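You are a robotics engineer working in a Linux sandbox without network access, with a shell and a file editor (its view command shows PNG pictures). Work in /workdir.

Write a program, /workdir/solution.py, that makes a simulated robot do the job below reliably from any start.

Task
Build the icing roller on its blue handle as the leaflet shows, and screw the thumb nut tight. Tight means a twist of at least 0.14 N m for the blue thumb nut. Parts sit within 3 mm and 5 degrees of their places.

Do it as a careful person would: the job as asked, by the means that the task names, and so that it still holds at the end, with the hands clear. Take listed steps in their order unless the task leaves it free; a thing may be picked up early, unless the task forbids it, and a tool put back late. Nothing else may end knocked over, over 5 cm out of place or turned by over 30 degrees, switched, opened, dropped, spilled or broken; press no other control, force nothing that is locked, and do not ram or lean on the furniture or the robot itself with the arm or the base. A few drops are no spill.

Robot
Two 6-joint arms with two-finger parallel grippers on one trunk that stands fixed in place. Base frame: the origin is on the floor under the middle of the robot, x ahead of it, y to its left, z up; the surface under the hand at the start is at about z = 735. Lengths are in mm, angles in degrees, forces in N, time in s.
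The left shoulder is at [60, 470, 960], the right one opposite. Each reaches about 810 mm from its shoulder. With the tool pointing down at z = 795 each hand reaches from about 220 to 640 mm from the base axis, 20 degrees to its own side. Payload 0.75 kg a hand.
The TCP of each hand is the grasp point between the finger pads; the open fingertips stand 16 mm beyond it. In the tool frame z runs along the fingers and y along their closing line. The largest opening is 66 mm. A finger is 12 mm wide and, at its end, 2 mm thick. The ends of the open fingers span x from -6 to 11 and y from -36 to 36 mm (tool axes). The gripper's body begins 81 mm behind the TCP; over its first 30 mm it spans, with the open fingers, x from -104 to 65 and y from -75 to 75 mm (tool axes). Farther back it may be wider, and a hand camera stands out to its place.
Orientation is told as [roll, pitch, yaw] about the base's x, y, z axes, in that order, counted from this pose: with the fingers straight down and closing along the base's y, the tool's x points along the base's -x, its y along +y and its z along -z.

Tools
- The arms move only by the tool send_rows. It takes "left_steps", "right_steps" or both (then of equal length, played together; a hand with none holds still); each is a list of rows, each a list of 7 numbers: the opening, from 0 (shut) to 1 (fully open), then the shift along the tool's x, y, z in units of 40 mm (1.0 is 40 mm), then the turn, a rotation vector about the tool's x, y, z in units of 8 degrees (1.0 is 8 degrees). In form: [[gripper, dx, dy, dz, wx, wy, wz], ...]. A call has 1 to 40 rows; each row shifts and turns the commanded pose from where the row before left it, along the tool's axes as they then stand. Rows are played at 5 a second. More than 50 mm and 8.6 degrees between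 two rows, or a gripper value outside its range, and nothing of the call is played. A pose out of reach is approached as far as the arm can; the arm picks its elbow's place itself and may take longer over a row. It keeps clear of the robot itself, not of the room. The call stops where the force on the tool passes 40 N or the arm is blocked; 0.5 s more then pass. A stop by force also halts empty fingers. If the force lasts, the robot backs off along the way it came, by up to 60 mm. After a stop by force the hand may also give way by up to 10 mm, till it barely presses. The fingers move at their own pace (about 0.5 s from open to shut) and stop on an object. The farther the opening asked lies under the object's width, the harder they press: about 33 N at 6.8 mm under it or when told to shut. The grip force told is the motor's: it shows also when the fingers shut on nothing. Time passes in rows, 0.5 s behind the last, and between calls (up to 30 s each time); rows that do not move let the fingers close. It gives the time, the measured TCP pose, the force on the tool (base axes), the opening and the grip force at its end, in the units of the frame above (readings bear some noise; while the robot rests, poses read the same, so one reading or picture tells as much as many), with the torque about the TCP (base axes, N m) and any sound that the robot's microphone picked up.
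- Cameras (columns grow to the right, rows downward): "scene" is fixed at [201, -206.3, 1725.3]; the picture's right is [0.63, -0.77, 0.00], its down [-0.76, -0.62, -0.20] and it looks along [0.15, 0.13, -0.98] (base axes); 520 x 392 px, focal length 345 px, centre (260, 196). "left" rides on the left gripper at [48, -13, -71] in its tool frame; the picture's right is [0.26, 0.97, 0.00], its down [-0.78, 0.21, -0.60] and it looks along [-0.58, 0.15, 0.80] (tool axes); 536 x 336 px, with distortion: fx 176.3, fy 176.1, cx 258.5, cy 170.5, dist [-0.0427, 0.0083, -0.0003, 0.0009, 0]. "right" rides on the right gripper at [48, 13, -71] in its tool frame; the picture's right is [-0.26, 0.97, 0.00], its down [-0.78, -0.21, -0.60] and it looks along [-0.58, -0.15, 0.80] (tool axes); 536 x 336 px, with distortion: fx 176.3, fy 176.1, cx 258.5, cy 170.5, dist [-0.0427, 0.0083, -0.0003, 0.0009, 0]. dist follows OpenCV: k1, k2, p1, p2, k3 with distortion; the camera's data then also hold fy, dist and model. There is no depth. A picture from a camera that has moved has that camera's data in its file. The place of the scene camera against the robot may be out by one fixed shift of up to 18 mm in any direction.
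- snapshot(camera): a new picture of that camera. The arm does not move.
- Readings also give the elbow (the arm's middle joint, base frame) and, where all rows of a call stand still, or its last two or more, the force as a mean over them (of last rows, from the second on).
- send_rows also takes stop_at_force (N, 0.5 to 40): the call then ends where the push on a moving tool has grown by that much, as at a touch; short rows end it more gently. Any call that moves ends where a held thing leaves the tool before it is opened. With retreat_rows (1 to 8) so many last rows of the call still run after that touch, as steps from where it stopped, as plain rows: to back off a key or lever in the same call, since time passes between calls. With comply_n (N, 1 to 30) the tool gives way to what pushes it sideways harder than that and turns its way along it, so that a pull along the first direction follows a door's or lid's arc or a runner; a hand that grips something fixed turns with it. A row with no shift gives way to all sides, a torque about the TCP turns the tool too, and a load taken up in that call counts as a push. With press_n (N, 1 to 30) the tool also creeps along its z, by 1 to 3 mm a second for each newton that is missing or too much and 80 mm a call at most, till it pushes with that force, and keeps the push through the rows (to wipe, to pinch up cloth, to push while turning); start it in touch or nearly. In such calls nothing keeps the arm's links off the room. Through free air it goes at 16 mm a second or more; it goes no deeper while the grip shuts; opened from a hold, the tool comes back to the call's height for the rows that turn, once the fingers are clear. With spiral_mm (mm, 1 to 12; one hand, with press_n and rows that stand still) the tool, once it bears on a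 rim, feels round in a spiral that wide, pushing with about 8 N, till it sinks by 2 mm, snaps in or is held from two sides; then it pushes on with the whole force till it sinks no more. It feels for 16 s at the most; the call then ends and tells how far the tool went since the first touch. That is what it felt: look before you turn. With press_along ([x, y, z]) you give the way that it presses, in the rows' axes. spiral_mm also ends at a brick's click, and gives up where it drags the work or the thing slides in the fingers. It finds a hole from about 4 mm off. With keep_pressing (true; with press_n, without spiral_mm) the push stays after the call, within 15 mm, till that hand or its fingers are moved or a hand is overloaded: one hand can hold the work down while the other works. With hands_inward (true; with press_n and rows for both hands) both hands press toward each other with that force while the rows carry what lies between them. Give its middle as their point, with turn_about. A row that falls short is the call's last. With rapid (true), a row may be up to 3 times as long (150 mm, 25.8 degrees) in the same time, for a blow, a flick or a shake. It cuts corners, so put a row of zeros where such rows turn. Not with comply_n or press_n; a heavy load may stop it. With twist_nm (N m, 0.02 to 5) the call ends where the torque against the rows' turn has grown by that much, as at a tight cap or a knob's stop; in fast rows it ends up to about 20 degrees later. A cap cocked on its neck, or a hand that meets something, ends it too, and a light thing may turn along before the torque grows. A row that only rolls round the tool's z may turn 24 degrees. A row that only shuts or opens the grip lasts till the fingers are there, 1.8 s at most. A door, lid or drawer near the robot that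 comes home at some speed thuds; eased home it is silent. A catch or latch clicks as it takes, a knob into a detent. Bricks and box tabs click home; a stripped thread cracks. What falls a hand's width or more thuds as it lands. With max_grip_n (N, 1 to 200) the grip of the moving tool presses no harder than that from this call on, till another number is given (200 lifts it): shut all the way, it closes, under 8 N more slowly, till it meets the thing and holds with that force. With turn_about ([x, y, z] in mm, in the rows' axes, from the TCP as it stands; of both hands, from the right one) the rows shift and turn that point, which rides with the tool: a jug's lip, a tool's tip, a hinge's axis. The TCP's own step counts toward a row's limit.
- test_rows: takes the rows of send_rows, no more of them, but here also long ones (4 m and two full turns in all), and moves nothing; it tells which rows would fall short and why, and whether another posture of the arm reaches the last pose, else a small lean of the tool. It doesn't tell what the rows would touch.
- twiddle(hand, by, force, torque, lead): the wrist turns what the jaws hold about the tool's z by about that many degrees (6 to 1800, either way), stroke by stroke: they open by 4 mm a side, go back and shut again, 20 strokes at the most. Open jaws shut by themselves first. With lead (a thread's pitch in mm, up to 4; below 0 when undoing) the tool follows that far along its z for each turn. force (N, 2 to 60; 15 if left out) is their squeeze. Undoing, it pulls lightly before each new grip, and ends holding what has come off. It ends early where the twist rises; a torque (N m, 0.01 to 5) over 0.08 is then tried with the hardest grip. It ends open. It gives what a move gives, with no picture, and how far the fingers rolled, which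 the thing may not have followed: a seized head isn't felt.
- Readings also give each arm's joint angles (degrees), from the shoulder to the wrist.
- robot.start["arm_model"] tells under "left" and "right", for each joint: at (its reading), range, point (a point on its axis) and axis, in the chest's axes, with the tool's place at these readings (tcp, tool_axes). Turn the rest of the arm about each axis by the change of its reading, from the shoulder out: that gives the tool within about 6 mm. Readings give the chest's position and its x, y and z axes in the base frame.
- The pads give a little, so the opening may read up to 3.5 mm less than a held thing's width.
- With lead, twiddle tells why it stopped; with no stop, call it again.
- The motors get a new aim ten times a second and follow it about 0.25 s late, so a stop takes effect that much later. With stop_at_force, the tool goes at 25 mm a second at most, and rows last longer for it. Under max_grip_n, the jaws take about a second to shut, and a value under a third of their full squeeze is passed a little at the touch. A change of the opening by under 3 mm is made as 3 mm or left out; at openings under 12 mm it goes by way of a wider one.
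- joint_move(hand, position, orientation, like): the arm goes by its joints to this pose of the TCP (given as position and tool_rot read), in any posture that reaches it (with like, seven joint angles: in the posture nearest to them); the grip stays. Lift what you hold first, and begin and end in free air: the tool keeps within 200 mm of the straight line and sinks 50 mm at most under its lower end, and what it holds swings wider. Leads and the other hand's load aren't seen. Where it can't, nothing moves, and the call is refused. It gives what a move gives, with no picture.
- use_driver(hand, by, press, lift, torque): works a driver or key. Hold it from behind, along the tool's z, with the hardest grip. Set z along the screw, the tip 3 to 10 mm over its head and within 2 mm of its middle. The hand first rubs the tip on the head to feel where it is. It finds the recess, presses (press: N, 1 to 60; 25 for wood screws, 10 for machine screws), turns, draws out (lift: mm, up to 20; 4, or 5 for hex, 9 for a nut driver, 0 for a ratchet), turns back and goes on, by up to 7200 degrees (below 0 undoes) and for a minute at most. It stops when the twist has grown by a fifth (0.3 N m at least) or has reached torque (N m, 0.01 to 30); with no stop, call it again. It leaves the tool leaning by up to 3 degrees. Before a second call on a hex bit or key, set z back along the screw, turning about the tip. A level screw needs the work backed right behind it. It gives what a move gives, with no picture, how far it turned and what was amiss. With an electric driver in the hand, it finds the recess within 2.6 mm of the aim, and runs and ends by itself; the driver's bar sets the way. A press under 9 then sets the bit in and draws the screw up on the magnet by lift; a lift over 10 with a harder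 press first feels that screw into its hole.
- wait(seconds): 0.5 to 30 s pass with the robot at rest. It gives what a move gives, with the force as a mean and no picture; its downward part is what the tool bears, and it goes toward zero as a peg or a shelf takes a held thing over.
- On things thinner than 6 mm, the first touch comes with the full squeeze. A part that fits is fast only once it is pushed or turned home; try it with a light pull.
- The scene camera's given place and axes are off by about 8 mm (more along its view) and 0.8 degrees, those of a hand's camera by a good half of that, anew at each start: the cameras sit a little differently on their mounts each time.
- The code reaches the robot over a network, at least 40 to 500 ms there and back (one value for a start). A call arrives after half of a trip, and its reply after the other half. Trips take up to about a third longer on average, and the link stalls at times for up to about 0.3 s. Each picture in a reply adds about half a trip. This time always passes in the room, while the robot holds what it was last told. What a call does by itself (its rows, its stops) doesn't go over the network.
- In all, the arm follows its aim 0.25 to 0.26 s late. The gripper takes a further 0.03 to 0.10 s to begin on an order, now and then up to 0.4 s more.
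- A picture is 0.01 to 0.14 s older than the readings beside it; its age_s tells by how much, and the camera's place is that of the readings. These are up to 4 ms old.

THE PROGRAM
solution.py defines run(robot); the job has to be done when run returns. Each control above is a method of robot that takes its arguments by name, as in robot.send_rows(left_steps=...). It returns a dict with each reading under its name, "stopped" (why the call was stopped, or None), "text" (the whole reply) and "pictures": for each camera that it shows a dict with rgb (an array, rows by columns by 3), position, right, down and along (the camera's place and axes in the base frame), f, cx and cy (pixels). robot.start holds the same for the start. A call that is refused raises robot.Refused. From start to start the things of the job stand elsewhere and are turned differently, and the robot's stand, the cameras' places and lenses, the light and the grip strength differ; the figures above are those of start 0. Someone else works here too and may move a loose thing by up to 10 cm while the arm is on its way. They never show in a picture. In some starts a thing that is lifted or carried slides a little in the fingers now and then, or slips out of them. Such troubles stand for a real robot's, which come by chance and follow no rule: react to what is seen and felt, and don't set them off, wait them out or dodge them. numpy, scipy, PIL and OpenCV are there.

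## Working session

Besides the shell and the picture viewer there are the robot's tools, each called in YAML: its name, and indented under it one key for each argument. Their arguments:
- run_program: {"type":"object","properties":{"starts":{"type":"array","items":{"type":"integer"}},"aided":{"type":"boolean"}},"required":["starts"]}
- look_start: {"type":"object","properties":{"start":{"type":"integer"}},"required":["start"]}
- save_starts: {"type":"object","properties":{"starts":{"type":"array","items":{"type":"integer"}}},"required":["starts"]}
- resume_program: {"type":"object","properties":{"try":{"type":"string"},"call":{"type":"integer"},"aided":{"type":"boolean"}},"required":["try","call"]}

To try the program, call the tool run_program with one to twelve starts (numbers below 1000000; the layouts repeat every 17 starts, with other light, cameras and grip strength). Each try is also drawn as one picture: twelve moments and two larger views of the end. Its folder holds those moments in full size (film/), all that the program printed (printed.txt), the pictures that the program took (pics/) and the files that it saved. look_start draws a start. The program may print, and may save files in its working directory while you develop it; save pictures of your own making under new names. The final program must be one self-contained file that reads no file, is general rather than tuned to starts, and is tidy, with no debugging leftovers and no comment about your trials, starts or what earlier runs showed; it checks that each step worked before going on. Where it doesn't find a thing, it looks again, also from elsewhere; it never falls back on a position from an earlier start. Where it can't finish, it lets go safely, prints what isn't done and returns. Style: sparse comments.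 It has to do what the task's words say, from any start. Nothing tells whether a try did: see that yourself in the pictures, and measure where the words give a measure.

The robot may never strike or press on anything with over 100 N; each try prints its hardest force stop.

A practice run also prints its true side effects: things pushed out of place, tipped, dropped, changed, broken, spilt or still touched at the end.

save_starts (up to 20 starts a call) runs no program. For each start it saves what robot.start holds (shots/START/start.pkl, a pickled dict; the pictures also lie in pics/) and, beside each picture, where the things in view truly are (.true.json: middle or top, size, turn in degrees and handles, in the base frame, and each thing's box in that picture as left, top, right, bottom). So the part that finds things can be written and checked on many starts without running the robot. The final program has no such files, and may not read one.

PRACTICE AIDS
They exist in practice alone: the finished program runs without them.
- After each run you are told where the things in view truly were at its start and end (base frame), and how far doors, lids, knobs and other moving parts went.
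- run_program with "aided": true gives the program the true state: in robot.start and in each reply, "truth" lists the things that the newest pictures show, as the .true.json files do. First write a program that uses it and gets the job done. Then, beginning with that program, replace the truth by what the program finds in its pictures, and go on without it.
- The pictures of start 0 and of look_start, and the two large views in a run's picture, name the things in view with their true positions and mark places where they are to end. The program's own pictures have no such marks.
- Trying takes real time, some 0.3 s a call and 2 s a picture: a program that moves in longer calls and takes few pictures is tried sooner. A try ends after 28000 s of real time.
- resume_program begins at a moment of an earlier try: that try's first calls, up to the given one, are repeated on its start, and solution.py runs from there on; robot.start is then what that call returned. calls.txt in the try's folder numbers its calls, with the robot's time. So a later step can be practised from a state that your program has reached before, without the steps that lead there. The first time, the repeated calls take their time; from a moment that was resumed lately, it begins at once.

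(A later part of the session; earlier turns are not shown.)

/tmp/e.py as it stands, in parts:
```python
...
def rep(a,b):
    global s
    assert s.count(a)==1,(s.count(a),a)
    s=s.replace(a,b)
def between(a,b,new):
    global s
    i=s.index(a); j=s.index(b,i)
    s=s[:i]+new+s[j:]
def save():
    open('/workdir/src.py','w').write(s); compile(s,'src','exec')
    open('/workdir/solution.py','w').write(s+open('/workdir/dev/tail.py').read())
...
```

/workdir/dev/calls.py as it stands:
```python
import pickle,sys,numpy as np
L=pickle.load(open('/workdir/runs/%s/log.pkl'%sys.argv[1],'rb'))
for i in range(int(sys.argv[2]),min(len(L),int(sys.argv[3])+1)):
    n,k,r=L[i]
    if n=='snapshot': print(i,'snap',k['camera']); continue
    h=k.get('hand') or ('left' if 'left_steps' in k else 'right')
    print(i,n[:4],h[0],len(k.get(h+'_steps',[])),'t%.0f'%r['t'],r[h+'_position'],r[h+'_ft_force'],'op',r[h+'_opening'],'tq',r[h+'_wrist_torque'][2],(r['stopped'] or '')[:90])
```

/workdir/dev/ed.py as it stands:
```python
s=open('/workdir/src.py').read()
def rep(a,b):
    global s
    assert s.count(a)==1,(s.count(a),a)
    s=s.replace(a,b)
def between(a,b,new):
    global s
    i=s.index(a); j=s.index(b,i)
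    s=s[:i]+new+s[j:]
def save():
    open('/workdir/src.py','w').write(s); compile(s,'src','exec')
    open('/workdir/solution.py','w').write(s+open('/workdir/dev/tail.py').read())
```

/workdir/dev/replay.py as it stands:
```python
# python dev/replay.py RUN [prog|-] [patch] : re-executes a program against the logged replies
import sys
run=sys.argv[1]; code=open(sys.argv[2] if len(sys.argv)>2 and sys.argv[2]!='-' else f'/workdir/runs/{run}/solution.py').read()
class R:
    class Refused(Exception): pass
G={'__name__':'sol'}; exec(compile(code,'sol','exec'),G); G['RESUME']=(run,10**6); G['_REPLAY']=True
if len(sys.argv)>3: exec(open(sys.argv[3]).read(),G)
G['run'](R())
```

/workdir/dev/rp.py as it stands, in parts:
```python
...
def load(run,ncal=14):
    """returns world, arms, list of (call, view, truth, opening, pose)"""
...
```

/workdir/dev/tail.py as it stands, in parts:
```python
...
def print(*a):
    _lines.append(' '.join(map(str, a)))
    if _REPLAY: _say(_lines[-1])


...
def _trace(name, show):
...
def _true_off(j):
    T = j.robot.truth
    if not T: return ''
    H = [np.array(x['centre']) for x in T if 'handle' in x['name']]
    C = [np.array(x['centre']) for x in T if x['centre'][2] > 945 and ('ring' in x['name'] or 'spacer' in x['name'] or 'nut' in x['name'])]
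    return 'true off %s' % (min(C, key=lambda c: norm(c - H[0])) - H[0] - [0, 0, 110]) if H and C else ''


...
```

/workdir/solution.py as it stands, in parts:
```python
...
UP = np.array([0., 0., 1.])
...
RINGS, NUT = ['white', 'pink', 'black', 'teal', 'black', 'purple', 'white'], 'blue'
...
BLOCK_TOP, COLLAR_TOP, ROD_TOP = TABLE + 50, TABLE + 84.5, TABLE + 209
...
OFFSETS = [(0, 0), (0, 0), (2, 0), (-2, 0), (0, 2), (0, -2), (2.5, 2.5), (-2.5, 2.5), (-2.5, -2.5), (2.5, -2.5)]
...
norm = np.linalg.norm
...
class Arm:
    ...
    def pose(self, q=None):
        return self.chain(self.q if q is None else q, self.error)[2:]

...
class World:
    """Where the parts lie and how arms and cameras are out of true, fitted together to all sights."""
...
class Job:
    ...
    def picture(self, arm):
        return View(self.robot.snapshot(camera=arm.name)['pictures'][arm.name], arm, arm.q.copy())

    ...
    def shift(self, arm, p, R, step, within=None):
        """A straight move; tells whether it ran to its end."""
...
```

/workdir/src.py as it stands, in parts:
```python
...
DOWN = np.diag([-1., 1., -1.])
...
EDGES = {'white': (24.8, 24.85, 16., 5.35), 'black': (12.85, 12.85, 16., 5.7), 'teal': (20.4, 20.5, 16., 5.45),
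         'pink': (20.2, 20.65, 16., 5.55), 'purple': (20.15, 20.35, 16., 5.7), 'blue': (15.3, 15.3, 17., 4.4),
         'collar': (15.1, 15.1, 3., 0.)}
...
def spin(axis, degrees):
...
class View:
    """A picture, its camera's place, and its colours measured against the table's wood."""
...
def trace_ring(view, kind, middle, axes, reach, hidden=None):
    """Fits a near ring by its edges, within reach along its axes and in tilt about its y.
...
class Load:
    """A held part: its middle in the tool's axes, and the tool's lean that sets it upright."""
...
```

```bash
cd /workdir; python dev/calls.py 018_start29 174 195; cat > /tmp/p.py <<'E'
_m=Load.measure
def measure(self,view,arm):
    b=(self.middle.copy(),self.lean); r=_m(self,view,arm)
    print('   measure',self.kind,b[0],'%.1f'%b[1],'->',self.middle,'%.1f'%self.lean,r); return r
Load.measure=measure
E
python - <<'E'
import pickle,numpy as np,os,subprocess
L=pickle.load(open('runs/018_start29/log.pkl','rb'))
for i in range(176,196):
    n,k,r=L[i]
    print(i,n,[(x['centre'],x['tilt']) for x in r.get('truth') or [] if 'spacer' in x['name'] and abs(x['centre'][2]-860)>3],[x['centre'] for x in r.get('truth') or [] if 'handle' in x['name']], r.get('right_position'),r.get('right_tool_rot'))
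d='runs/018_start29/pics/'
files=[f for f in sorted(os.listdir(d),key=lambda f:int(f.split('_')[0])) if f.endswith('png') and not f.startswith('000')]
sn=[i for i,e in enumerate(L) if e[0]=='snapshot']
m=dict(zip(sn,files)); ks=[k for k in m if 174<k<210]; print(ks)
import cv2
ims=[cv2.resize(cv2.imread(d+m[k])[70:230,160:340],None,fx=2.2,fy=2.2,interpolation=cv2.INTER_CUBIC) for k in ks[:8]]
for im,k in zip(ims,ks): cv2.putText(im,str(k),(3,18),0,.7,(0,0,255),2)
while len(ims)%3: ims.append(ims[0]*0)
cv2.imwrite('view/m.png',np.vstack([np.hstack(ims[i:i+3]) for i in range(0,len(ims),3)]))
E
```

```text
174 send r 3 t318 [437.0, -93.1, 752.4] [-3.2, -2.6, -2.0] op 49.6 tq 0.01 
175 send r 3 t319 [435.6, -92.6, 753.3] [-5.2, -4.6, -1.4] op 49.6 tq -0.03 
176 snap right
177 send r 1 t321 [436.0, -92.1, 753.0] [2.2, 2.6, 0.3] op 23.8 tq 0.03 
178 send r 7 t323 [435.2, -92.4, 813.4] [13.6, 13.2, -0.8] op 23.8 tq 0.01 
179 send r 14 t327 [390.6, -147.5, 986.2] [-10.5, -10.3, -6.3] op 23.8 tq -0.03 
180 snap right
181 send r 7 t329 [395.5, -146.9, 956.6] [11.4, 9.0, 3.0] op 23.8 tq 0.04 
182 send r 3 t330 [395.2, -146.9, 957.5] [13.4, 13.0, 4.5] op 23.8 tq 0.01 
183 send r 3 t332 [394.7, -146.6, 958.0] [1.2, 0.9, -1.6] op 23.8 tq 0.03 
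184 send r 3 t333 [394.6, -146.2, 959.5] [3.9, 4.9, 1.4] op 23.8 tq 0.0 
185 send r 3 t334 [395.9, -145.9, 960.4] [2.9, 2.3, 1.2] op 23.8 tq 0.0 
186 send r 3 t335 [394.7, -147.0, 958.6] [-10.5, -9.6, -5.0] op 23.8 tq 0.02 
187 snap right
188 send r 4 t337 [395.7, -146.0, 956.4] [-1.7, -2.1, -0.9] op 23.8 tq -0.01 
189 send r 4 t338 [395.6, -146.5, 951.6] [8.0, 7.2, 0.4] op 23.8 tq -0.01 
190 send r 3 t340 [395.9, -146.2, 953.0] [-16.9, -15.6, -5.2] op 23.8 tq -0.03 
191 send r 5 t341 [396.2, -146.1, 947.8] [10.8, 9.7, 4.9] op 23.8 tq -0.03 
192 send r 5 t343 [396.6, -146.4, 947.5] [12.0, 12.2, 7.3] op 23.8 tq 0.0 
193 send r 7 t345 [396.2, -145.7, 940.2] [7.4, 7.0, 5.0] op 23.8 tq 0.02 
194 send r 7 t347 [396.0, -146.7, 958.7] [-1.8, -2.6, -6.1] op 23.8 tq 0.04 
195 snap right
176 snapshot [([434.0, -94.0, 743.0], 0)] [[390.0, -150.0, 842.0]] None None
177 send_rows [([434.0, -93.0, 743.0], 0)] [[390.0, -150.0, 842.0]] [436.0, -92.1, 753.0] [1.1, 8.2, 32.1]
178 send_rows [([433.0, -93.0, 804.0], 0)] [[390.0, -150.0, 842.0]] [435.2, -92.4, 813.4] [1.3, 7.9, 32.2]
179 send_rows [([390.0, -149.0, 976.0], 0)] [[390.0, -150.0, 842.0]] [390.6, -147.5, 986.2] [1.3, 7.8, 42.7]
180 snapshot [([390.0, -149.0, 976.0], 0)] [[390.0, -150.0, 842.0]] None None
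181 send_rows [([393.0, -150.0, 948.0], 13)] [[390.0, -150.0, 842.0]] [395.5, -146.9, 956.6] [1.8, 20.7, 42.9]
182 send_rows [([392.0, -150.0, 948.0], 13)] [[390.0, -150.0, 842.0]] [395.2, -146.9, 957.5] [1.8, 20.5, 42.9]
183 send_rows [([392.0, -150.0, 949.0], 13)] [[390.0, -150.0, 842.0]] [394.7, -146.6, 958.0] [1.8, 20.6, 42.9]
184 send_rows [([392.0, -149.0, 950.0], 13)] [[390.0, -150.0, 842.0]] [394.6, -146.2, 959.5] [1.9, 20.6, 43.0]
185 send_rows [([393.0, -149.0, 951.0], 12)] [[390.0, -150.0, 842.0]] [395.9, -145.9, 960.4] [1.8, 20.3, 42.9]
186 send_rows [([392.0, -150.0, 950.0], 13)] [[390.0, -150.0, 842.0]] [394.7, -147.0, 958.6] [1.8, 20.7, 42.9]
187 snapshot [([392.0, -150.0, 950.0], 13)] [[390.0, -150.0, 842.0]] None None
188 send_rows [([393.0, -149.0, 947.0], 12)] [[390.0, -150.0, 842.0]] [395.7, -146.0, 956.4] [1.9, 20.3, 42.9]
189 send_rows [([393.0, -149.0, 942.0], 12)] [[391.0, -150.0, 842.0]] [395.6, -146.5, 951.6] [1.8, 20.3, 42.8]
190 send_rows [([393.0, -149.0, 944.0], 12)] [[391.0, -150.0, 842.0]] [395.9, -146.2, 953.0] [1.7, 20.2, 42.8]
191 send_rows [([393.0, -149.0, 939.0], 12)] [[391.0, -150.0, 842.0]] [396.2, -146.1, 947.8] [1.9, 20.0, 42.9]
192 send_rows [([394.0, -149.0, 938.0], 12)] [[391.0, -150.0, 842.0]] [396.6, -146.4, 947.5] [1.7, 19.8, 42.8]
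193 send_rows [([393.0, -149.0, 931.0], 10)] [[391.0, -150.0, 842.0]] [396.2, -145.7, 940.2] [1.9, 20.1, 42.9]
194 send_rows [([393.0, -150.0, 950.0], 10), ([391.0, -150.0, 878.0], 1)] [[391.0, -150.0, 860.0]] [396.0, -146.7, 958.7] [1.7, 20.6, 43.0]
195 snapshot [([393.0, -150.0, 950.0], 10), ([391.0, -150.0, 878.0], 1)] [[391.0, -150.0, 860.0]] None None
[176, 180, 187, 195, 204, 209]
```

View /workdir/view/m.png

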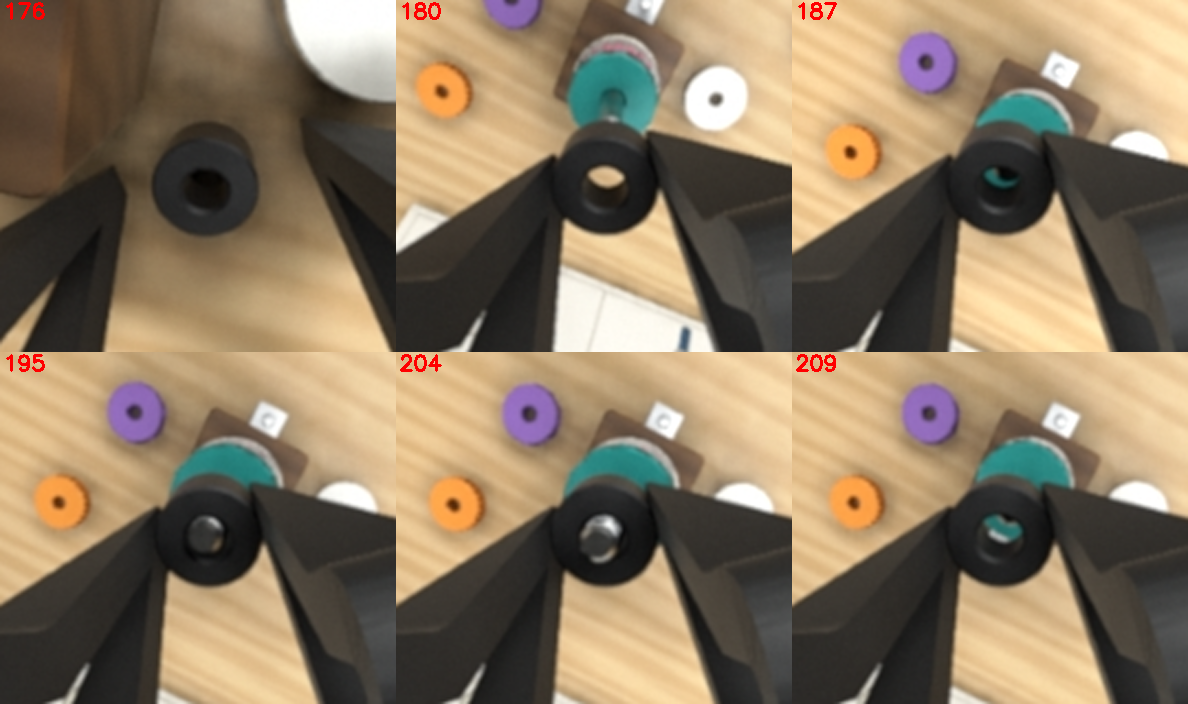

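```bash
cd /workdir; nproc; mkdir -p /workdir/dev/meas; cat > dev/p_meas.py <<'E'
import pickle as _pk, sys as _sys, atexit as _ae
_rec=[]; _m=Load.measure
def measure(self,view,arm):
    b=(self.middle.copy(),self.lean); r=_m(self,view,arm)
    T=arm.robot.truth or []; p,R=arm.pose(); c=p+R@b[0]
    t=min(T,key=lambda x:norm(np.array(x['centre'])-c))
    H=[x['centre'] for x in T if 'handle' in x['name']]
    _rec.append(dict(call=len(arm.robot.log)-1,kind=self.kind,prior=b,post=(self.middle.copy(),self.lean,r),p=p,R=R,opening=arm.opening,
        rgb=view.rgb,vp=view.p,vR=view.R,focal=view.focal,centre=view.centre,lens=view.lens,truth=t,handle=H[0] if H else None,rod=_rod[0].rod.top.copy()))
    return r
Load.measure=measure
_rod=[]; _wi=World.__init__
def _init(self,*a): _wi(self,*a); _rod.append(self)
World.__init__=_init
_ae.register(lambda:_pk.dump(_rec,open('/workdir/dev/meas/%s.pkl'%_sys.argv[1],'wb')))
E
ls -d runs/01[4-9]_start* runs/020_start* | sed 's/runs\///' | grep -v "018_start\(29\|30\|38\|26\|27\|28\)" > /tmp/list; printf "018_start26\n018_start27\n018_start28\n018_start29\n018_start30\n018_start38\n" >> /tmp/list; wc -l /tmp/list
cat > /tmp/one.sh <<'E'
cd /workdir; s=${1##*start}; mkdir -p /tmp/w/start$s; sed "s/_start = int.*/_start = $s/" runs/$1/solution.py > /tmp/w/$1.py
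OMP_NUM_THREADS=1 OPENBLAS_NUM_THREADS=1 python dev/replay.py $1 /tmp/w/$1.py dev/p_meas.py > /tmp/w/$1.txt 2>&1
E
mkdir -p /tmp/w; cat /tmp/list | xargs -P 3 -n 1 sh /tmp/one.sh; ls dev/meas | wc -l; grep -l Traceback /tmp/w/*.txt
```

```text
2
42 /tmp/list
Still running in the background as job /tmp/bash_jobs.1000/4d2ba870c4ed (pid 7016).
```

```bash
cd /workdir; cat /tmp/bash_jobs.1000/4d2ba870c4ed/stdout; cat > dev/meas.py <<'E'
import pickle,glob,sys,numpy as np
exec(open('/workdir/src.py').read())
np.set_printoptions(precision=1,suppress=True,linewidth=170)
D=[]
for f in sorted(glob.glob('/workdir/dev/meas/*.pkl')):
    for r in pickle.load(open(f,'rb')):
        r['run']=f.split('/')[-1][:-4]; D.append(r)
def view_of(r):
    v=View.__new__(View); v.rgb,v.p,v.R,v.focal,v.centre,v.lens=r['rgb'],r['vp'],r['vR'],r['focal'],r['centre'],r['lens']; v.size=np.array(v.rgb.shape[1::-1]); return v
class A:
    def __init__(s,r): s.r=r; s.opening=r['opening']
    def pose(s): return s.r['p'],s.r['R']
def true_mid(r):
    if r['handle'] is None or norm((r['p']-r['rod'])[:2])>30: return None
    c=np.array(r['truth']['centre'])+np.r_[(r['rod']-r['handle'])[:2],0]
    return (c-r['p'])@r['R']
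E
python - <<'E'
exec(open('/workdir/dev/meas.py').read())
print(len(D))
rows=[]
for r in D:
    v=view_of(r); p,R=r['p'],r['R']; m0,l0=r['prior']
    axes=R@spin(1,-l0)@DOWN
    mB,tB,sB=trace_ring(v,r['kind'],p+R@m0,axes,(11,1,11,25))
    mA,tA,sA=trace_ring(v,r['kind'],p+R@m0,axes,(3,1,4,.1))
    mC,tC,sC=trace_ring(v,r['kind'],p+R@m0,axes,(11,1,11,.1))
    t=true_mid(r); f=lambda m:((m-p)@R)[[0,2]]
    rows.append((r['kind'],tB,sB,sA,sC))
    if abs(tB)>4 or norm(f(mB)-m0[[0,2]])>4 or r['truth']['tilt']>4 or not r['post'][2]:
        print(r['run'],r['call'],r['kind'],'prior',m0[[0,2]],'| B',f(mB),'%.0f %.2f'%(tB,sB),'| A',f(mA),'%.2f'%sA,'| C',f(mC),'%.2f'%sC,'| true',None if t is None else t[[0,2]],r['truth']['tilt'])
for k in EDGES:
    a=np.array([x[1:] for x in rows if x[0]==k])
    if len(a): print(k,len(a),'tilt sd %.1f'%a[:,0].std(),'shareB',np.round(100*np.percentile(a[:,1],[0,5,50])),'shareC',np.round(100*np.percentile(a[:,3],[0,5,50])))
E
```

```text
2
42 /tmp/list
42
745
014_start6 58 white prior [ 3.  14.8] | B [ 2.7 21.9] 5 0.79 | A [ 2.7 21.9] 0.78 | C [ 2.6 22. ] 0.79 | true [ 4.1 20.7] 6
015_start5 87 pink prior [ 3.6 13.6] | B [-6.1 31.3] 6 0.54 | A [-0.3 10.8] 0.39 | C [-5.2 29.5] 0.47 | true None 0
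015_start5 100 pink prior [ 3.9 14.6] | B [ 2.2 21.4] -2 0.74 | A [ 2.8 20.6] 0.60 | C [ 2.1 21.3] 0.61 | true [ 2.6 20.6] 1
017_start13 70 pink prior [ 2.5 12.4] | B [ 2.2 12.4] -5 0.93 | A [ 2.4 12.9] 0.90 | C [ 2.4 12.9] 0.90 | true [ 3.  12.5] 0
017_start13 77 pink prior [ 2.2 12.4] | B [ 2.4 12.7] 4 0.79 | A [ 2.3 12.4] 0.81 | C [ 2.3 12.4] 0.81 | true [ 2.4 12.6] 5
018_start26 123 teal prior [ 2.  12.3] | B [ 2.3 12.3] -5 0.63 | A [ 2.  12.4] 0.63 | C [ 2.  12.4] 0.63 | true [-0.1 14. ] 0
018_start26 129 teal prior [ 2.  12.4] | B [ 0.4 13.5] 19 0.82 | A [ 2.9 12.9] 0.41 | C [ 3.3 12.3] 0.46 | true [ 0.8 12.6] 21
018_start26 187 purple prior [ 2.1 11.1] | B [-2.8 10.6] 29 0.39 | A [ 0.6 11.9] 0.36 | C [ 0.5 11.8] 0.37 | true [1.1 8.5] 43
018_start26 192 purple prior [-2.8 10.6] | B [0.4 9.2] 13 0.88 | A [-3.1 12.7] 0.41 | C [-3.1 12.6] 0.42 | true [2.1 8.4] 13
018_start27 177 teal prior [ 0.5 11.9] | B [ 0.9 10.9] -8 0.66 | A [1.1 9.8] 0.41 | C [1.1 9.8] 0.42 | true [2.7 9.6] 7
018_start28 318 blue prior [ 1.8 13.5] | B [ 4.  10.4] 4 0.59 | A [ 2.4 12.7] 0.58 | C [ 2.5 12.7] 0.57 | true [ 1.9 13.1] 0
018_start28 326 blue prior [ 2.  13.3] | B [ 4.  10.4] 4 0.58 | A [ 1.9 13.4] 0.62 | C [ 1.9 13.4] 0.62 | true [ 1.6 13.6] 0
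018_start28 335 blue prior [ 2.  13.5] | B [-0.3 16.4] -7 0.56 | A [ 2.  13.3] 0.59 | C [ 2.  13.3] 0.59 | true [ 1.4 13.8] 0
018_start28 338 blue prior [-0.3 16.4] | B [ 1.9 13.6] 6 0.78 | A [ 2.4 12.8] 0.65 | C [ 2.4 12.8] 0.64 | true None 7
018_start29 180 black prior [ 1.3 11.7] | B [4.8 5.9] -12 0.54 | A [ 1.  11.5] 0.58 | C [ 1.  11.5] 0.58 | true [ 0.  11.4] 0
018_start29 187 black prior [4.8 5.9] | B [4.7 5.7] -3 0.61 | A [4.3 6.4] 0.58 | C [4.3 6.4] 0.56 | true [ 0.5 10.7] 13
018_start29 195 black prior [4.4 6.4] | B [4.4 6.1] -3 0.61 | A [4.4 6.4] 0.54 | C [4.3 6.5] 0.53 | true [ 1.6 11.2] 10
018_start29 204 black prior [4.4 6.4] | B [3.6 7.2] -2 0.54 | A [3.1 8.1] 0.49 | C [3.  8.2] 0.46 | true [ 1.  11.8] 6
018_start29 209 black prior [3.2 7.9] | B [3.9 6.8] -3 0.56 | A [3.2 8. ] 0.45 | C [3.2 8. ] 0.45 | true [ 1.  10.7] 6
018_start29 258 white prior [ 0.9 12.7] | B [ 1.3 12.8] -1 0.79 | A [ 1.3 12.7] 0.79 | C [ 1.3 12.7] 0.79 | true [ 0.4 12.4] 178
018_start29 260 white prior [ 1.3 12.7] | B [ 1.3 12.7] -2 0.79 | A [ 1.2 12.7] 0.80 | C [ 1.2 12.7] 0.80 | true [ 0.5 12.5] 178
018_start38 204 purple prior [ 1.4 10.7] | B [ 1.1 10.1] -1 0.72 | A [ 1.1 10. ] 0.70 | C [ 1.1 10. ] 0.70 | true [ 1.1 10.3] 180
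018_start38 206 purple prior [ 1.1 10. ] | B [ 1.1 10.1] -1 0.70 | A [ 1.1 10. ] 0.70 | C [ 1.1 10. ] 0.70 | true [ 1.5 10.3] 180
019_start60 149 black prior [ 0.9 13.4] | B [ 2.  12.6] 5 0.54 | A [ 1.  13.2] 0.49 | C [ 1.  13.2] 0.51 | true [-0.3 13.5] 0
019_start60 152 black prior [ 2.  12.6] | B [ 1.3 13. ] -4 0.59 | A [ 1.7 12.9] 0.45 | C [ 1.3 13.5] 0.54 | true [-0.3 14.2] 5
020_start65 64 pink prior [ 1.5 11.4] | B [ 1.8 11.1] -4 0.66 | A [ 1.4 11.3] 0.68 | C [ 1.4 11.3] 0.68 | true [ 0.1 11.4] 0
white 174 tilt sd 0.7 shareB [66. 68. 78.] shareC [58. 61. 71.]
black 173 tilt sd 1.6 shareB [35. 46. 55.] shareC [36. 45. 54.]
teal 89 tilt sd 2.4 shareB [53. 60. 74.] shareC [42. 53. 67.]
pink 93 tilt sd 1.4 shareB [52. 59. 72.] shareC [47. 53. 67.]
purple 86 tilt sd 3.7 shareB [39. 55. 70.] shareC [37. 52. 67.]
blue 130 tilt sd 1.3 shareB [53. 56. 66.] shareC [46. 54. 64.]
```

```bash
cd /workdir; cat dev/ed.py - > /tmp/e.py <<'E'
between("    def measure(self, view, arm):","class Thing:",'''    def measure(self, view, arm):
        """A shift or tilt in the fingers is believed only where it fits the picture clearly better."""
        p, R = arm.pose()
        axes = R @ spin(1, -self.lean) @ DOWN
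        kept, _, kept_share = trace_ring(view, self.kind, p + R @ self.middle, axes, (3, 1, 3, .1))
        middle, tilt, share = trace_ring(view, self.kind, p + R @ self.middle, axes, (11, 1, 11, 25))
        if abs(tilt) > 8:
            middle, more, share = trace_ring(view, self.kind, middle, axes @ spin(1, tilt), (5, 1, 5, 18))
            tilt += more
        if share < kept_share + .1:
            middle, tilt, share = kept, 0., kept_share
        if share > .33:
            self.middle, self.lean = (middle - p) @ R, self.lean - tilt
        return share > .33


''')
save()
E
cp src.py dev/src_v18.py; python /tmp/e.py; cp dev/src_v18.py solution.py
cat > /tmp/ev.py <<'E'
exec(open('/workdir/dev/meas.py').read())
E={}
for r in D:
    l=Load.__new__(Load); l.kind=r['kind']; l.middle,l.lean=r['prior'][0].copy(),r['prior'][1]
    ok=l.measure(view_of(r),A(r)); t=true_mid(r); tt=min(r['truth']['tilt'],180-r['truth']['tilt'])
    if abs(l.lean-r['prior'][1])>3 or norm(l.middle-r['prior'][0])>3 or tt>4 or not ok:
        print(r['run'],r['call'],r['kind'],r['prior'][0][[0,2]],'->',l.middle[[0,2]],'tilt %.0f'%(r['prior'][1]-l.lean),ok,'| true',None if t is None else t[[0,2]],tt)
    if t is not None and tt<4: E.setdefault(r['kind'],[]).append(np.r_[l.middle-t,r['post'][0]-t,r['prior'][1]-l.lean,r['prior'][1]-r['post'][1]])
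np.set_printoptions(precision=2)
for k,e in E.items(): e=np.array(e); print(k,len(e),'mean',e.mean(0),'sd',e.std(0))
E
python /tmp/ev.py
```

```text
014_start4 39 white [ 5.2 16.4] -> [ 1.6 14.7] tilt 0 True | true [ 2.7 15.3] 0
014_start6 58 white [ 3.  14.8] -> [ 2.7 21.9] tilt 0 True | true [ 4.1 20.7] 6
015_start4 199 purple [ 2.2 16.7] -> [ 0.3 13.9] tilt 0 True | true [ 1. 13.] 0
015_start5 87 pink [ 3.6 13.6] -> [-6.1 31.3] tilt 6 True | true None 0
015_start5 100 pink [ 3.9 14.6] -> [ 2.2 21.4] tilt -2 True | true [ 2.6 20.6] 1
015_start5 152 black [ 3.2 17.5] -> [ 1.2 14.8] tilt 0 True | true [ 2.5 14.2] 0
015_start7 215 purple [ 2.  12.1] -> [ 1.6 16.1] tilt 0 True | true [ 1.5 15.4] 4
016_start16 190 purple [ 5.1 17.2] -> [ 2.6 15.3] tilt 0 True | true [ 3.4 15.4] 1
017_start13 77 pink [ 2.2 12.4] -> [ 2.3 12.4] tilt 0 True | true [ 2.4 12.6] 5
017_start20 155 teal [ 0.8 11.1] -> [ 0.8 11.5] tilt -3 True | true [ 1.  10.8] 1
018_start26 129 teal [ 2.  12.4] -> [ 0.5 13.5] tilt 19 True | true [ 0.8 12.6] 21
018_start26 187 purple [ 2.1 11.1] -> [0.7 8.3] tilt 42 True | true [1.1 8.5] 43
018_start26 192 purple [-2.8 10.6] -> [0.5 9. ] tilt 13 True | true [2.1 8.4] 13
018_start27 177 teal [ 0.5 11.9] -> [ 0.9 10.9] tilt -8 True | true [2.7 9.6] 7
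018_start28 338 blue [-0.3 16.4] -> [ 1.9 13.6] tilt 6 True | true None 7
018_start29 187 black [4.8 5.9] -> [4.3 6.4] tilt 0 True | true [ 0.5 10.7] 13
018_start29 195 black [4.4 6.4] -> [4.4 6.4] tilt 0 True | true [ 1.6 11.2] 10
018_start29 204 black [4.4 6.4] -> [3.1 8. ] tilt 0 True | true [ 1.  11.8] 6
018_start29 209 black [3.2 7.9] -> [3.9 6.8] tilt -3 True | true [ 1.  10.7] 6
019_start59 119 teal [ 4.  15.5] -> [ 1.5 13.7] tilt 0 True | true [ 2.4 12.6] 1
019_start60 152 black [ 2.  12.6] -> [ 1.5 13.2] tilt 0 True | true [-0.3 14.2] 5
019_start62 68 pink [ 4.8 15.4] -> [ 1.5 14.9] tilt 0 True | true [ 2.6 14.6] 0
020_start64 71 pink [ 4.9 15.7] -> [ 2. 17.] tilt 0 True | true [ 3.7 15. ] 1
020_start67 69 pink [ 2.1 13.1] -> [ 0.1 15.6] tilt -2 True | true None 0
white 167 mean [-0.19  0.04  0.25 -0.19  0.06  0.17 -0.42 -0.16] sd [0.61 0.44 0.49 0.61 0.44 0.5  0.72 0.41]
pink 81 mean [-0.67 -0.04  0.51 -0.67 -0.03  0.47 -0.26 -0.09] sd [0.74 0.5  0.67 0.74 0.5  0.65 0.74 0.59]
black 162 mean [-0.3  -0.01  0.24 -0.27 -0.01  0.2   0.03 -0.05] sd [0.69 0.5  0.68 0.81 0.51 0.84 0.27 1.07]
teal 87 mean [-0.24  0.01  0.46 -0.23  0.01  0.39 -0.61 -0.13] sd [0.71 0.46 0.64 0.72 0.46 0.63 0.96 0.47]
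purple 78 mean [-0.02  0.08 -0.14 -0.01  0.08 -0.16 -0.08 -0.03] sd [0.65 0.44 0.53 0.66 0.44 0.54 0.4  0.17]
blue 128 mean [ 0.22  0.22 -0.08  0.21  0.22 -0.06 -0.05 -0.07] sd [0.67 0.5  0.49 0.69 0.51 0.54 0.34 0.62]
```

```bash
cd /workdir; cat dev/ed.py - > /tmp/e.py <<'E'
rep('''    def thread(self):
''','''    def seen_depth(self):
        """How far the picture shows the load below where it would first touch the rod."""
        arm = self.builder
        if not arm.load.measure(self.picture(arm), arm):
            return 0.
        p, R = arm.pose()
        return ROD_TOP + EDGES[arm.load.kind][2] / 2 - (p + R @ arm.load.middle)[2]

    def thread(self):
''')
rep("""            if sunk > min(deepest - 7, 30):
""","""            # A ring that binds on the rod would lift the handle if it were drawn back.
            if sunk > min(deepest - 7, 30) or (sunk > 9 and self.seen_depth() > 9):
""")
rep("""            arm.load.measure(self.picture(arm), arm)
            here, axes = arm.pose()
            if turned and (here + axes @ arm.load.middle)[2] < ROD_TOP + EDGES[NUT][2] / 2 - 2.2:
""","""            if turned and self.seen_depth() > 2.2:
""")
save()
E
python /tmp/e.py; cat >> solution.py <<'E'

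_start = int(_os.getcwd().split('start')[-1]) if not _REPLAY else 0
_trace('seen_depth', lambda j, r: '%.1f %s' % (r, _true_off(j)))
if _start in (26, 27, 28):
    OFFSETS[0] = {26: (3, 3), 27: (-4.5, 0), 28: (1, -6.5)}[_start]
if _start in (29, 30):
    _lu = Job.line_up

    def line_up(self, offset, roll=None):
        r = _lu(self, offset, roll)
        if r and roll is None and offset is OFFSETS[0]:
            load = self.builder.load
            R = r[1] @ spin(1, {29: 13, 30: -15}[_start])
            p = r[0] + (r[1] - R) @ load.middle
            self.shift(self.builder, p + 6 * UP, R, 7, .7)
            print('  TILTED')
            return p, R
        return r
    OFFSETS[0] = (0., 0.)
    Job.line_up = line_up
E
```

```text
(no output)
```

run_program:
  starts: [26,27,29,30]
  aided: true

```text
start 26: the program ran to its end; ended at 1495 s after 618 calls; force stops 0; side effects: none; picture: runs/026_start26/film.png
truly, at the start (base frame, mm): white guide ring middle [388.0, -338.0, 743.0], turned -169.0 degrees; pink pearl ring middle [234.0, -228.0, 743.0], turned 41.0 degrees; black spacer middle [418.0, -265.0, 743.0], turned -59.0 degrees; teal zigzag ring middle [245.0, -340.0, 743.0], turned 128.0 degrees; black spacer middle [354.0, -45.0, 743.0], turned 58.0 degrees; purple wave ring middle [331.0, 44.0, 743.0], turned 154.0 degrees; white guide ring middle [230.0, 27.0, 743.0], turned -114.0 degrees; blue thumb nut middle [325.0, -275.0, 743.0], turned -15.0 degrees; roller handle middle [390.0, -200.0, 842.0], turned -90.0 degrees; nozzle cover middle [385.0, 157.0, 751.0], turned -90.0 degrees; nozzle cover middle [320.0, 157.0, 751.0], turned -90.0 degrees; nozzle cover middle [450.0, 157.0, 751.0], turned -90.0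 degrees; orange ribbed ring middle [470.0, -320.0, 743.0], turned -90.0 degrees; yellow screw ring middle [370.0, 223.0, 743.0], turned -90.0 degrees; teal screw ring middle [300.0, 223.0, 743.0], turned -90.0 degrees; pink screw ring middle [440.0, 223.0, 743.0], turned -90.0 degrees
truly, at the end (base frame, mm): white guide ring middle [388.0, -338.0, 743.0], turned -169.0 degrees; pink pearl ring middle [390.0, -200.0, 844.0], turned 114.0 degrees; black spacer middle [390.0, -200.0, 892.0], turned 39.0 degrees; teal zigzag ring middle [390.0, -200.0, 876.0], turned -167.0 degrees; purple wave ring middle [565.0, -134.0, 756.0], turned 1.0 degrees; white guide ring middle [390.0, -200.0, 828.0], turned 116.0 degrees; blue thumb nut middle [325.0, -275.0, 743.0], turned -15.0 degrees; bottle caddy middle [390.0, 435.0, 756.0], turned -90.0 degrees; pink icing bottle middle [300.0, 605.0, 786.0], turned -95.0 degrees; piping nozzle middle [320.0, 290.0, 752.0], turned -90.0 degrees; piping nozzle middle [385.0, 290.0, 752.0], turned -90.0 degrees; roller handle middle [390.0, -200.0, 842.0], turned -90.0 degrees; teal screw ring middle [300.0, 223.0, 743.0], turned -90.0 degrees; piping nozzle middle [450.0, 290.0, 752.0], turned -90.0 degrees; orange ribbed ring middle [470.0, -320.0, 743.0], turned -90.0 degrees; yellow screw ring middle [370.0, 223.0, 743.0], turned -90.0 degrees
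Not done (the purple part could not be picked up): purple ring not mounted, white ring not mounted, thumb nut not screwed tight. | cpu 177 s

start 27: the program ran to its end; ended at 739 s after 393 calls; force stops 0; side effects: none; picture: runs/026_start27/film.png
truly, at the start (base frame, mm): white guide ring middle [445.0, -447.0, 743.0], turned -21.0 degrees; pink pearl ring middle [547.0, -72.0, 743.0], turned 10.0 degrees; black spacer middle [338.0, -22.0, 743.0], turned 76.0 degrees; teal zigzag ring middle [614.0, -374.0, 743.0], turned 152.0 degrees; black spacer middle [407.0, -106.0, 743.0], turned -96.0 degrees; purple wave ring middle [363.0, -366.0, 743.0], turned -5.0 degrees; white guide ring middle [369.0, 88.0, 743.0], turned 52.0 degrees; blue thumb nut middle [530.0, -210.0, 743.0], turned -139.0 degrees; nozzle cover middle [420.0, 207.0, 751.0], turned -90.0 degrees; roller handle middle [490.0, -150.0, 842.0], turned -90.0 degrees; nozzle cover middle [485.0, 207.0, 751.0], turned -90.0 degrees; orange ribbed ring middle [570.0, -270.0, 743.0], turned -90.0 degrees; nozzle cover middle [550.0, 207.0, 751.0], turned -90.0 degrees
truly, at the end (base frame, mm): white guide ring middle [490.0, -150.0, 923.0], turned 4.0 degrees; pink pearl ring middle [490.0, -150.0, 844.0], turned 8.0 degrees; black spacer middle [490.0, -150.0, 892.0], turned 54.0 degrees; teal zigzag ring middle [490.0, -150.0, 876.0], turned 177.0 degrees; black spacer middle [490.0, -150.0, 860.0], turned 112.0 degrees; purple wave ring middle [490.0, -150.0, 907.0], turned 10.0 degrees; white guide ring middle [490.0, -150.0, 828.0], turned 17.0 degrees; blue thumb nut middle [490.0, -150.0, 942.0], turned 125.0 degrees; piping nozzle middle [420.0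, 340.0, 752.0], turned -90.0 degrees; teal screw ring middle [400.0, 273.0, 743.0], turned -90.0 degrees; piping nozzle middle [485.0, 340.0, 752.0], turned -90.0 degrees; bottle caddy middle [490.0, 485.0, 756.0], turned -90.0 degrees; pink icing bottle middle [400.0, 655.0, 786.0], turned -95.0 degrees; yellow screw ring middle [470.0, 273.0, 743.0], turned -90.0 degrees; nozzle cover middle [420.0, 207.0, 751.0], turned -90.0 degrees; piping nozzle middle [550.0, 340.0, 752.0], turned -90.0 degrees
The roller is built; the thumb nut bore 0.29 N m. | cpu 52 s

start 29: the program ran to its end; ended at 614 s after 338 calls; force stops 0; side effects: none; picture: runs/026_start29/film.png
truly, at the start (base frame, mm): white guide ring middle [336.0, -402.0, 743.0], turned -141.0 degrees; pink pearl ring middle [229.0, -18.0, 743.0], turned 8.0 degrees; black spacer middle [423.0, -75.0, 743.0], turned 139.0 degrees; teal zigzag ring middle [458.0, -374.0, 743.0], turned -79.0 degrees; black spacer middle [314.0, -143.0, 743.0], turned 26.0 degrees; purple wave ring middle [382.0, -240.0, 743.0], turned 45.0 degrees; white guide ring middle [461.0, 22.0, 743.0], turned 145.0 degrees; blue thumb nut middle [302.0, -17.0, 743.0], turned -29.0 degrees; roller handle middle [390.0, -150.0, 842.0], turned -90.0 degrees; nozzle cover middle [320.0, 207.0, 751.0], turned -90.0 degrees; nozzle cover middle [385.0, 207.0, 751.0], turned -90.0 degrees; nozzle cover middle [450.0, 207.0, 751.0], turned -90.0 degrees; teal screw ring middle [300.0, 273.0, 743.0], turned -90.0 degrees; orange ribbed ring middle [470.0, -270.0, 743.0], turned -90.0 degrees; yellow screw ring middle [370.0, 273.0, 743.0], turned -90.0 degrees; pink screw ring middle [440.0, 273.0, 743.0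], turned -90.0 degrees
truly, at the end (base frame, mm): white guide ring middle [390.0, -150.0, 923.0], turned -117.0 degrees; pink pearl ring middle [390.0, -150.0, 844.0], turned -127.0 degrees; black spacer middle [390.0, -150.0, 892.0], turned 123.0 degrees; teal zigzag ring middle [390.0, -150.0, 876.0], turned -40.0 degrees; black spacer middle [390.0, -150.0, 860.0], turned 68.0 degrees; purple wave ring middle [390.0, -150.0, 907.0], turned -161.0 degrees; white guide ring middle [390.0, -150.0, 828.0], turned 131.0 degrees; blue thumb nut middle [390.0, -150.0, 942.0], turned 99.0 degrees; piping nozzle middle [320.0, 340.0, 752.0], turned -90.0 degrees; bottle caddy middle [390.0, 485.0, 756.0], turned -90.0 degrees; piping nozzle middle [385.0, 340.0, 752.0], turned -90.0 degrees; teal screw ring middle [300.0, 273.0, 743.0], turned -90.0 degrees; yellow screw ring middle [370.0, 273.0, 743.0], turned -90.0 degrees; piping nozzle middle [450.0, 340.0, 752.0], turned -90.0 degrees; nozzle cover middle [320.0, 207.0, 751.0], turned -90.0 degrees; pink screw ring middle [440.0, 273.0, 743.0], turned -90.0 degrees
The roller is built; the thumb nut bore 0.37 N m. | cpu 49 s

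start 30: the program ran to its end; ended at 655 s after 336 calls; force stops 0; side effects: none; picture: runs/026_start30/film.png
truly, at the start (base frame, mm): white guide ring middle [359.0, -20.0, 743.0], turned -89.0 degrees; pink pearl ring middle [623.0, -104.0, 743.0], turned 32.0 degrees; black spacer middle [378.0, -327.0, 743.0], turned -122.0 degrees; teal zigzag ring middle [461.0, -27.0, 743.0], turned 147.0 degrees; black spacer middle [471.0, 158.0, 743.0], turned -3.0 degrees; purple wave ring middle [411.0, -197.0, 743.0], turned -20.0 degrees; white guide ring middle [341.0, 85.0, 743.0], turned 140.0 degrees; blue thumb nut middle [332.0, -100.0, 743.0], turned -119.0 degrees; nozzle cover middle [420.0, 207.0, 751.0], turned -90.0 degrees; nozzle cover middle [485.0, 207.0, 751.0], turned -90.0 degrees; teal screw ring middle [400.0, 273.0, 743.0], turned -90.0 degrees; yellow screw ring middle [470.0, 273.0, 743.0], turned -90.0 degrees; nozzle cover middle [550.0, 207.0, 751.0], turned -90.0 degrees; piping nozzle middle [420.0, 340.0, 752.0], turned -90.0 degrees; roller handle middle [490.0, -150.0, 842.0], turned -90.0 degrees; pink screw ring middle [540.0, 273.0, 743.0], turned -90.0 degrees
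truly, at the end (base frame, mm): white guide ring middle [490.0, -150.0, 923.0], turned -114.0 degrees; pink pearl ring middle [490.0, -150.0, 844.0], turned 13.0 degrees; black spacer middle [490.0, -150.0, 860.0], turned -123.0 degrees; teal zigzag ring middle [490.0, -150.0, 876.0], turned 136.0 degrees; black spacer middle [490.0, -150.0, 892.0], turned -48.0 degrees; white guide ring middle [490.0, -150.0, 828.0], turned 111.0 degrees; blue thumb nut middle [490.0, -150.0, 942.0], turned -18.0 degrees; piping nozzle middle [420.0, 340.0, 752.0], turned -90.0 degrees; teal screw ring middle [400.0, 273.0, 743.0], turned -90.0 degrees; bottle caddy middle [490.0, 485.0, 756.0], turned -90.0 degrees; pink icing bottle middle [400.0, 655.0, 786.0], turned -95.0 degrees; piping nozzle middle [485.0, 340.0, 752.0], turned -90.0 degrees; yellow screw ring middle [470.0, 273.0, 743.0], turned -90.0 degrees; nozzle cover middle [420.0, 207.0, 751.0], turned -90.0 degrees; piping nozzle middle [550.0, 340.0, 752.0], turned -90.0 degrees; nozzle cover middle [485.0, 207.0, 751.0], turned -90.0 degrees
The roller is built; the thumb nut bore 0.42 N m. | cpu 57 s
```

```bash
cd /workdir; awk '$1>150' runs/026_start26/trace.txt | grep -v "^Start\|^  \[" | cut -c1-140 | head -24; grep "^Start\|^  \[" runs/026_start26/trace.txt | cut -c1-200 | head; grep -h seen_depth runs/026_*/trace.txt | cut -c1-70; python - <<'E'
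import pickle,glob,numpy as np
for d in sorted(glob.glob('runs/026_start*')):
    L=pickle.load(open(d+'/log.pkl','rb'))
    c=np.array([t['centre'] for n,k,r in L for t in (r.get('truth') or []) if 'handle' in t['name']]); print(d,'handle max shift',np.abs(c-c[0]).max(0))
E
```

```text
 152 t 304 line_up (0, -2) held [4.2 1.9 6.1] lean 23.8 op 23.8 [-0.3  0.5  5.2] true off [ 3. -1. -1.]
 162 t 318 line_up (2.5, 2.5) held [4.2 1.9 6.2] lean 23.8 op 23.8 [-0.3 -0.2  5.1] true off [ 5.  3. -1.]
 172 t 333 line_up (-2.5, 2.5) held [4.2 1.9 6. ] lean 23.8 op 23.8 [ 0.  -0.1  5.8] true off [1. 2. 0.]
 183 t 350 line_up (-2.5, -2.5) held [4.2 1.9 6.1] lean 23.8 op 23.8 [0.4 0.4 5.2] true off [ 2. -1. -2.]
 192 t 363 line_up (2.5, -2.5) held [4.3 2.  5.9] lean 23.8 op 23.8 [ 0.1 -0.3  5.4] true off [ 6. -1. -1.]
 209 t 393 put_down [280. -80. 743.]
 211 t 399 on_stack black False
 222 t 421 pick black right [352.6 -43. ] True held [ 2.4  0.  12.2] lean -0.5 op 23.8
 227 t 429 line_up (3, 3) held [ 1.5  0.3 12.4] lean -0.5 op 23.8 [0.3 1.2 3.9] true off [3. 4. 5.]
 240 t 452 on_stack black True
 249 t 471 pick teal right [ 241.4 -337.7] True held [ 2.2  0.  12.4] lean 8.0 op 42.9
 254 t 481 line_up (3, 3) held [ 2.4  0.4 11.4] lean 8.0 op 42.9 [-0.4 -0.4  5.3] true off [3. 3. 4.]
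 261 t 492 seen_depth 12.7 
 265 t 500 on_stack teal True
 272 t 514 pick black right [283.8 -78.3] True held [ 1.6  0.  12.2] lean -0.2 op 23.8
 278 t 524 line_up (3, 3) held [ 1.5  0.1 11.7] lean -0.2 op 23.8 [ 0.1 -0.3  5.4] true off [3. 3. 6.]
 286 t 536 line_up (0, 0) held [ 0.9  0.3 11.8] lean -0.2 op 23.8 [-0.2 -0.1  5.4] true off [-1.  0.  6.]
 299 t 558 on_stack black True
 308 t 576 pick purple right [328.9  46.6] True held [ 0.8  0.  12.6] lean 0.1 op 42.9
 317 t 590 line_up (3, 3) held [ 1.1  0.3 11.1] lean 0.1 op 42.9 [ 0.7 -0.   5.1] true off [4. 3. 5.]
 324 t 603 seen_depth 15.9 
 328 t 609 on_stack purple False
 330 t 615 pick purple right [ 570.  -128.4] False 
 339 t 633 search purple
  [call 325] ['chest position: [-0.1, -0.2, 960.2]', 'chest axes: [[1.0, 0.0, 0.0], [0.0, 1.0, 0.0], [0.0, 0.0, 1.0]]', 'heard: thud']
 261 t 492 seen_depth 12.7 
 324 t 603 seen_depth 15.9 
 318 t 551 seen_depth -0.9 true off [-5.  2.  1.]
 329 t 578 seen_depth 3.2 true off [ 0.  0. -4.]
 216 t 373 seen_depth 19.1 
 277 t 472 seen_depth 3.7 true off [ 1.  1. -3.]
  85 t 161 seen_depth 10.9 
 130 t 244 seen_depth 14.2 
 226 t 417 seen_depth 19.7 
 280 t 506 seen_depth 3.7 true off [-1.  1. -3.]
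runs/026_start26 handle max shift [2. 2. 1.]
runs/026_start27 handle max shift [1. 1. 2.]
runs/026_start29 handle max shift [1. 1. 1.]
runs/026_start30 handle max shift [1. 1. 2.]
```

```bash
cd /workdir; awk '$1>85 && $1<153' runs/026_start26/trace.txt | cut -c1-140; python - <<'E'
import pickle,numpy as np
L=pickle.load(open('runs/026_start26/log.pkl','rb'))
for a,b,w in ((255,262,'teal zig'),(318,326,'purple')):
  for i in range(a,b):
    n,k,r=L[i]
    print(i,n[:4],[(x['centre'],x['tilt']) for x in r.get('truth') or [] if w in x['name']], r.get('right_position'),r.get('right_opening'))
E
sh /tmp/one.sh 026_start26; python - <<'E'
exec(open('/workdir/dev/meas.py').read())
for r in D:
    if r['run']=='026_start26' and (85<r['call']<155 or r['call'] in (261,324)):
        t=true_mid(r); print(r['call'],r['kind'],r['prior'][0],'%.0f'%r['prior'][1],'->',r['post'][0],'%.0f'%r['post'][1],r['post'][2],'true',t,r['truth']['tilt'],'off rod',(r['p']+r['R']@r['post'][0]-r['rod'])[:2],'tool lean %.0f'%np.degrees(np.arctan2(r['R'][2,0],-r['R'][2,2])))
E
```

```text
  90 t 204 on_stack pink True
  97 t 222 pick black right [ 415.1 -262.8] True held [ 0.1 -0.  14.3] lean 23.8 op 24.6
 103 t 233 line_up (3, 3) held [ 0.4  0.7 13.4] lean 23.8 op 24.6 [0.1 0.6 4.7] true off [4. 4. 4.]
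 113 t 248 line_up (0, 0) held [4.2 1.9 6.1] lean 23.8 op 23.8 [0.3 0.3 5.5] true off [ 3.  1. -1.]
 123 t 263 line_up (2, 0) held [4.2 2.  6.1] lean 23.8 op 23.8 [-0.4 -0.4  4.9] true off [ 4.  1. -1.]
 133 t 277 line_up (-2, 0) held [4.2 1.9 6.2] lean 23.8 op 23.8 [-0.3 -0.2  4.7] true off [ 1.  1. -1.]
 142 t 290 line_up (0, 2) held [4.2 1.9 6. ] lean 23.8 op 23.8 [ 0.3 -0.5  4.5] true off [ 3.  2. -2.]
 152 t 304 line_up (0, -2) held [4.2 1.9 6.1] lean 23.8 op 23.8 [-0.3  0.5  5.2] true off [ 3. -1. -1.]
255 send [([395.0, -197.0, 952.0], 0)] [396.8, -191.9, 963.0] 42.9
256 send [([395.0, -196.0, 952.0], 5)] [396.9, -191.3, 962.0] 42.9
257 send [([394.0, -197.0, 950.0], 24)] [395.8, -192.5, 958.8] 42.7
258 send [([395.0, -196.0, 947.0], 36)] [396.4, -191.7, 956.0] 42.4
259 send [([395.0, -196.0, 944.0], 42)] [397.0, -191.4, 951.1] 41.1
260 send [([395.0, -195.0, 944.0], 41)] [397.6, -190.3, 951.0] 41.1
261 snap [([395.0, -195.0, 944.0], 41)] None None
318 send [([395.0, -196.0, 952.0], 1)] [395.8, -192.4, 962.8] 42.9
319 send [([395.0, -196.0, 952.0], 0)] [395.8, -192.4, 962.9] 42.9
320 send [([397.0, -194.0, 950.0], 16)] [397.2, -191.4, 960.1] 42.7
321 send [([396.0, -195.0, 951.0], 16)] [396.1, -192.2, 960.2] 42.7
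322 send [([396.0, -195.0, 946.0], 46)] [396.3, -192.1, 953.2] 41.1
323 send [([398.0, -193.0, 944.0], 55)] [397.0, -190.9, 950.8] 41.1
324 snap [([398.0, -193.0, 944.0], 55)] None None
325 send [([525.0, -137.0, 762.0], 80)] [396.7, -191.1, 951.0] 65.1
99 black [ 0.1 -0.  14.3] 24 -> [ 0.4  0.7 13.4] 24 True true [ 0.1  0.3 13.5] 1 off rod [2.6 4.2] tool lean 24
103 black [ 0.4  0.7 13.4] 24 -> [ 0.4  0.7 13.4] 24 True true [-0.8  0.3 13.6] 1 off rod [3.1 3.6] tool lean 24
110 black [ 0.4  0.7 13.4] 24 -> [4.2 1.9 6.2] 24 True true [-0.2  0.4 10.6] 39 off rod [1.3 2.8] tool lean 24
113 black [4.2 1.9 6.2] 24 -> [4.2 1.9 6.1] 24 True true [-0.7  0.7 11. ] 39 off rod [0.3 0.3] tool lean 24
120 black [4.2 1.9 6.1] 24 -> [4.2 1.8 6.2] 24 True true [-0.3  1.  10.8] 39 off rod [-0.2 -0.8] tool lean 24
123 black [4.2 1.8 6.2] 24 -> [4.2 2.  6.1] 24 True true [-0.7  1.4 10.4] 39 off rod [ 1.6 -0.4] tool lean 24
129 black [4.2 2.  6.1] 24 -> [4.2 2.  6. ] 24 True true [ 0.3  0.7 10.8] 39 off rod [ 1.9 -0. ] tool lean 24
133 black [4.2 2.  6. ] 24 -> [4.2 1.9 6.2] 24 True true [-1.1  0.7 10.1] 39 off rod [-2.3 -0.2] tool lean 24
139 black [4.2 1.9 6.2] 24 -> [4.3 1.9 6. ] 24 True true [-1.5 -0.2 10.1] 39 off rod [-3.1 -0.7] tool lean 24
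142 black [4.3 1.9 6. ] 24 -> [4.2 1.9 6. ] 24 True true [-0.6  0.6 11. ] 39 off rod [0.3 1.5] tool lean 24
149 black [4.2 1.9 6. ] 24 -> [4.2 1.9 6.2] 24 True true [-1.8 -0.1 10.1] 38 off rod [-1.3  1. ] tool lean 24
152 black [4.2 1.9 6.2] 24 -> [4.2 1.9 6.1] 24 True true [-1.   0.2 10.7] 39 off rod [-0.3 -1.5] tool lean 24
261 teal [ 2.4  0.4 11.4] 8 -> [ 0.3 -0.8 13.4] 8 True true [3.5 0.5 9. ] 41 off rod [6.8 4.7] tool lean 7
324 purple [ 1.1  0.3 11.1] 0 -> [-0.6 -0.2 15.5] 0 True true [-1.2  0.3  7.6] 55 off rod [8.  6.4] tool lean -1
```

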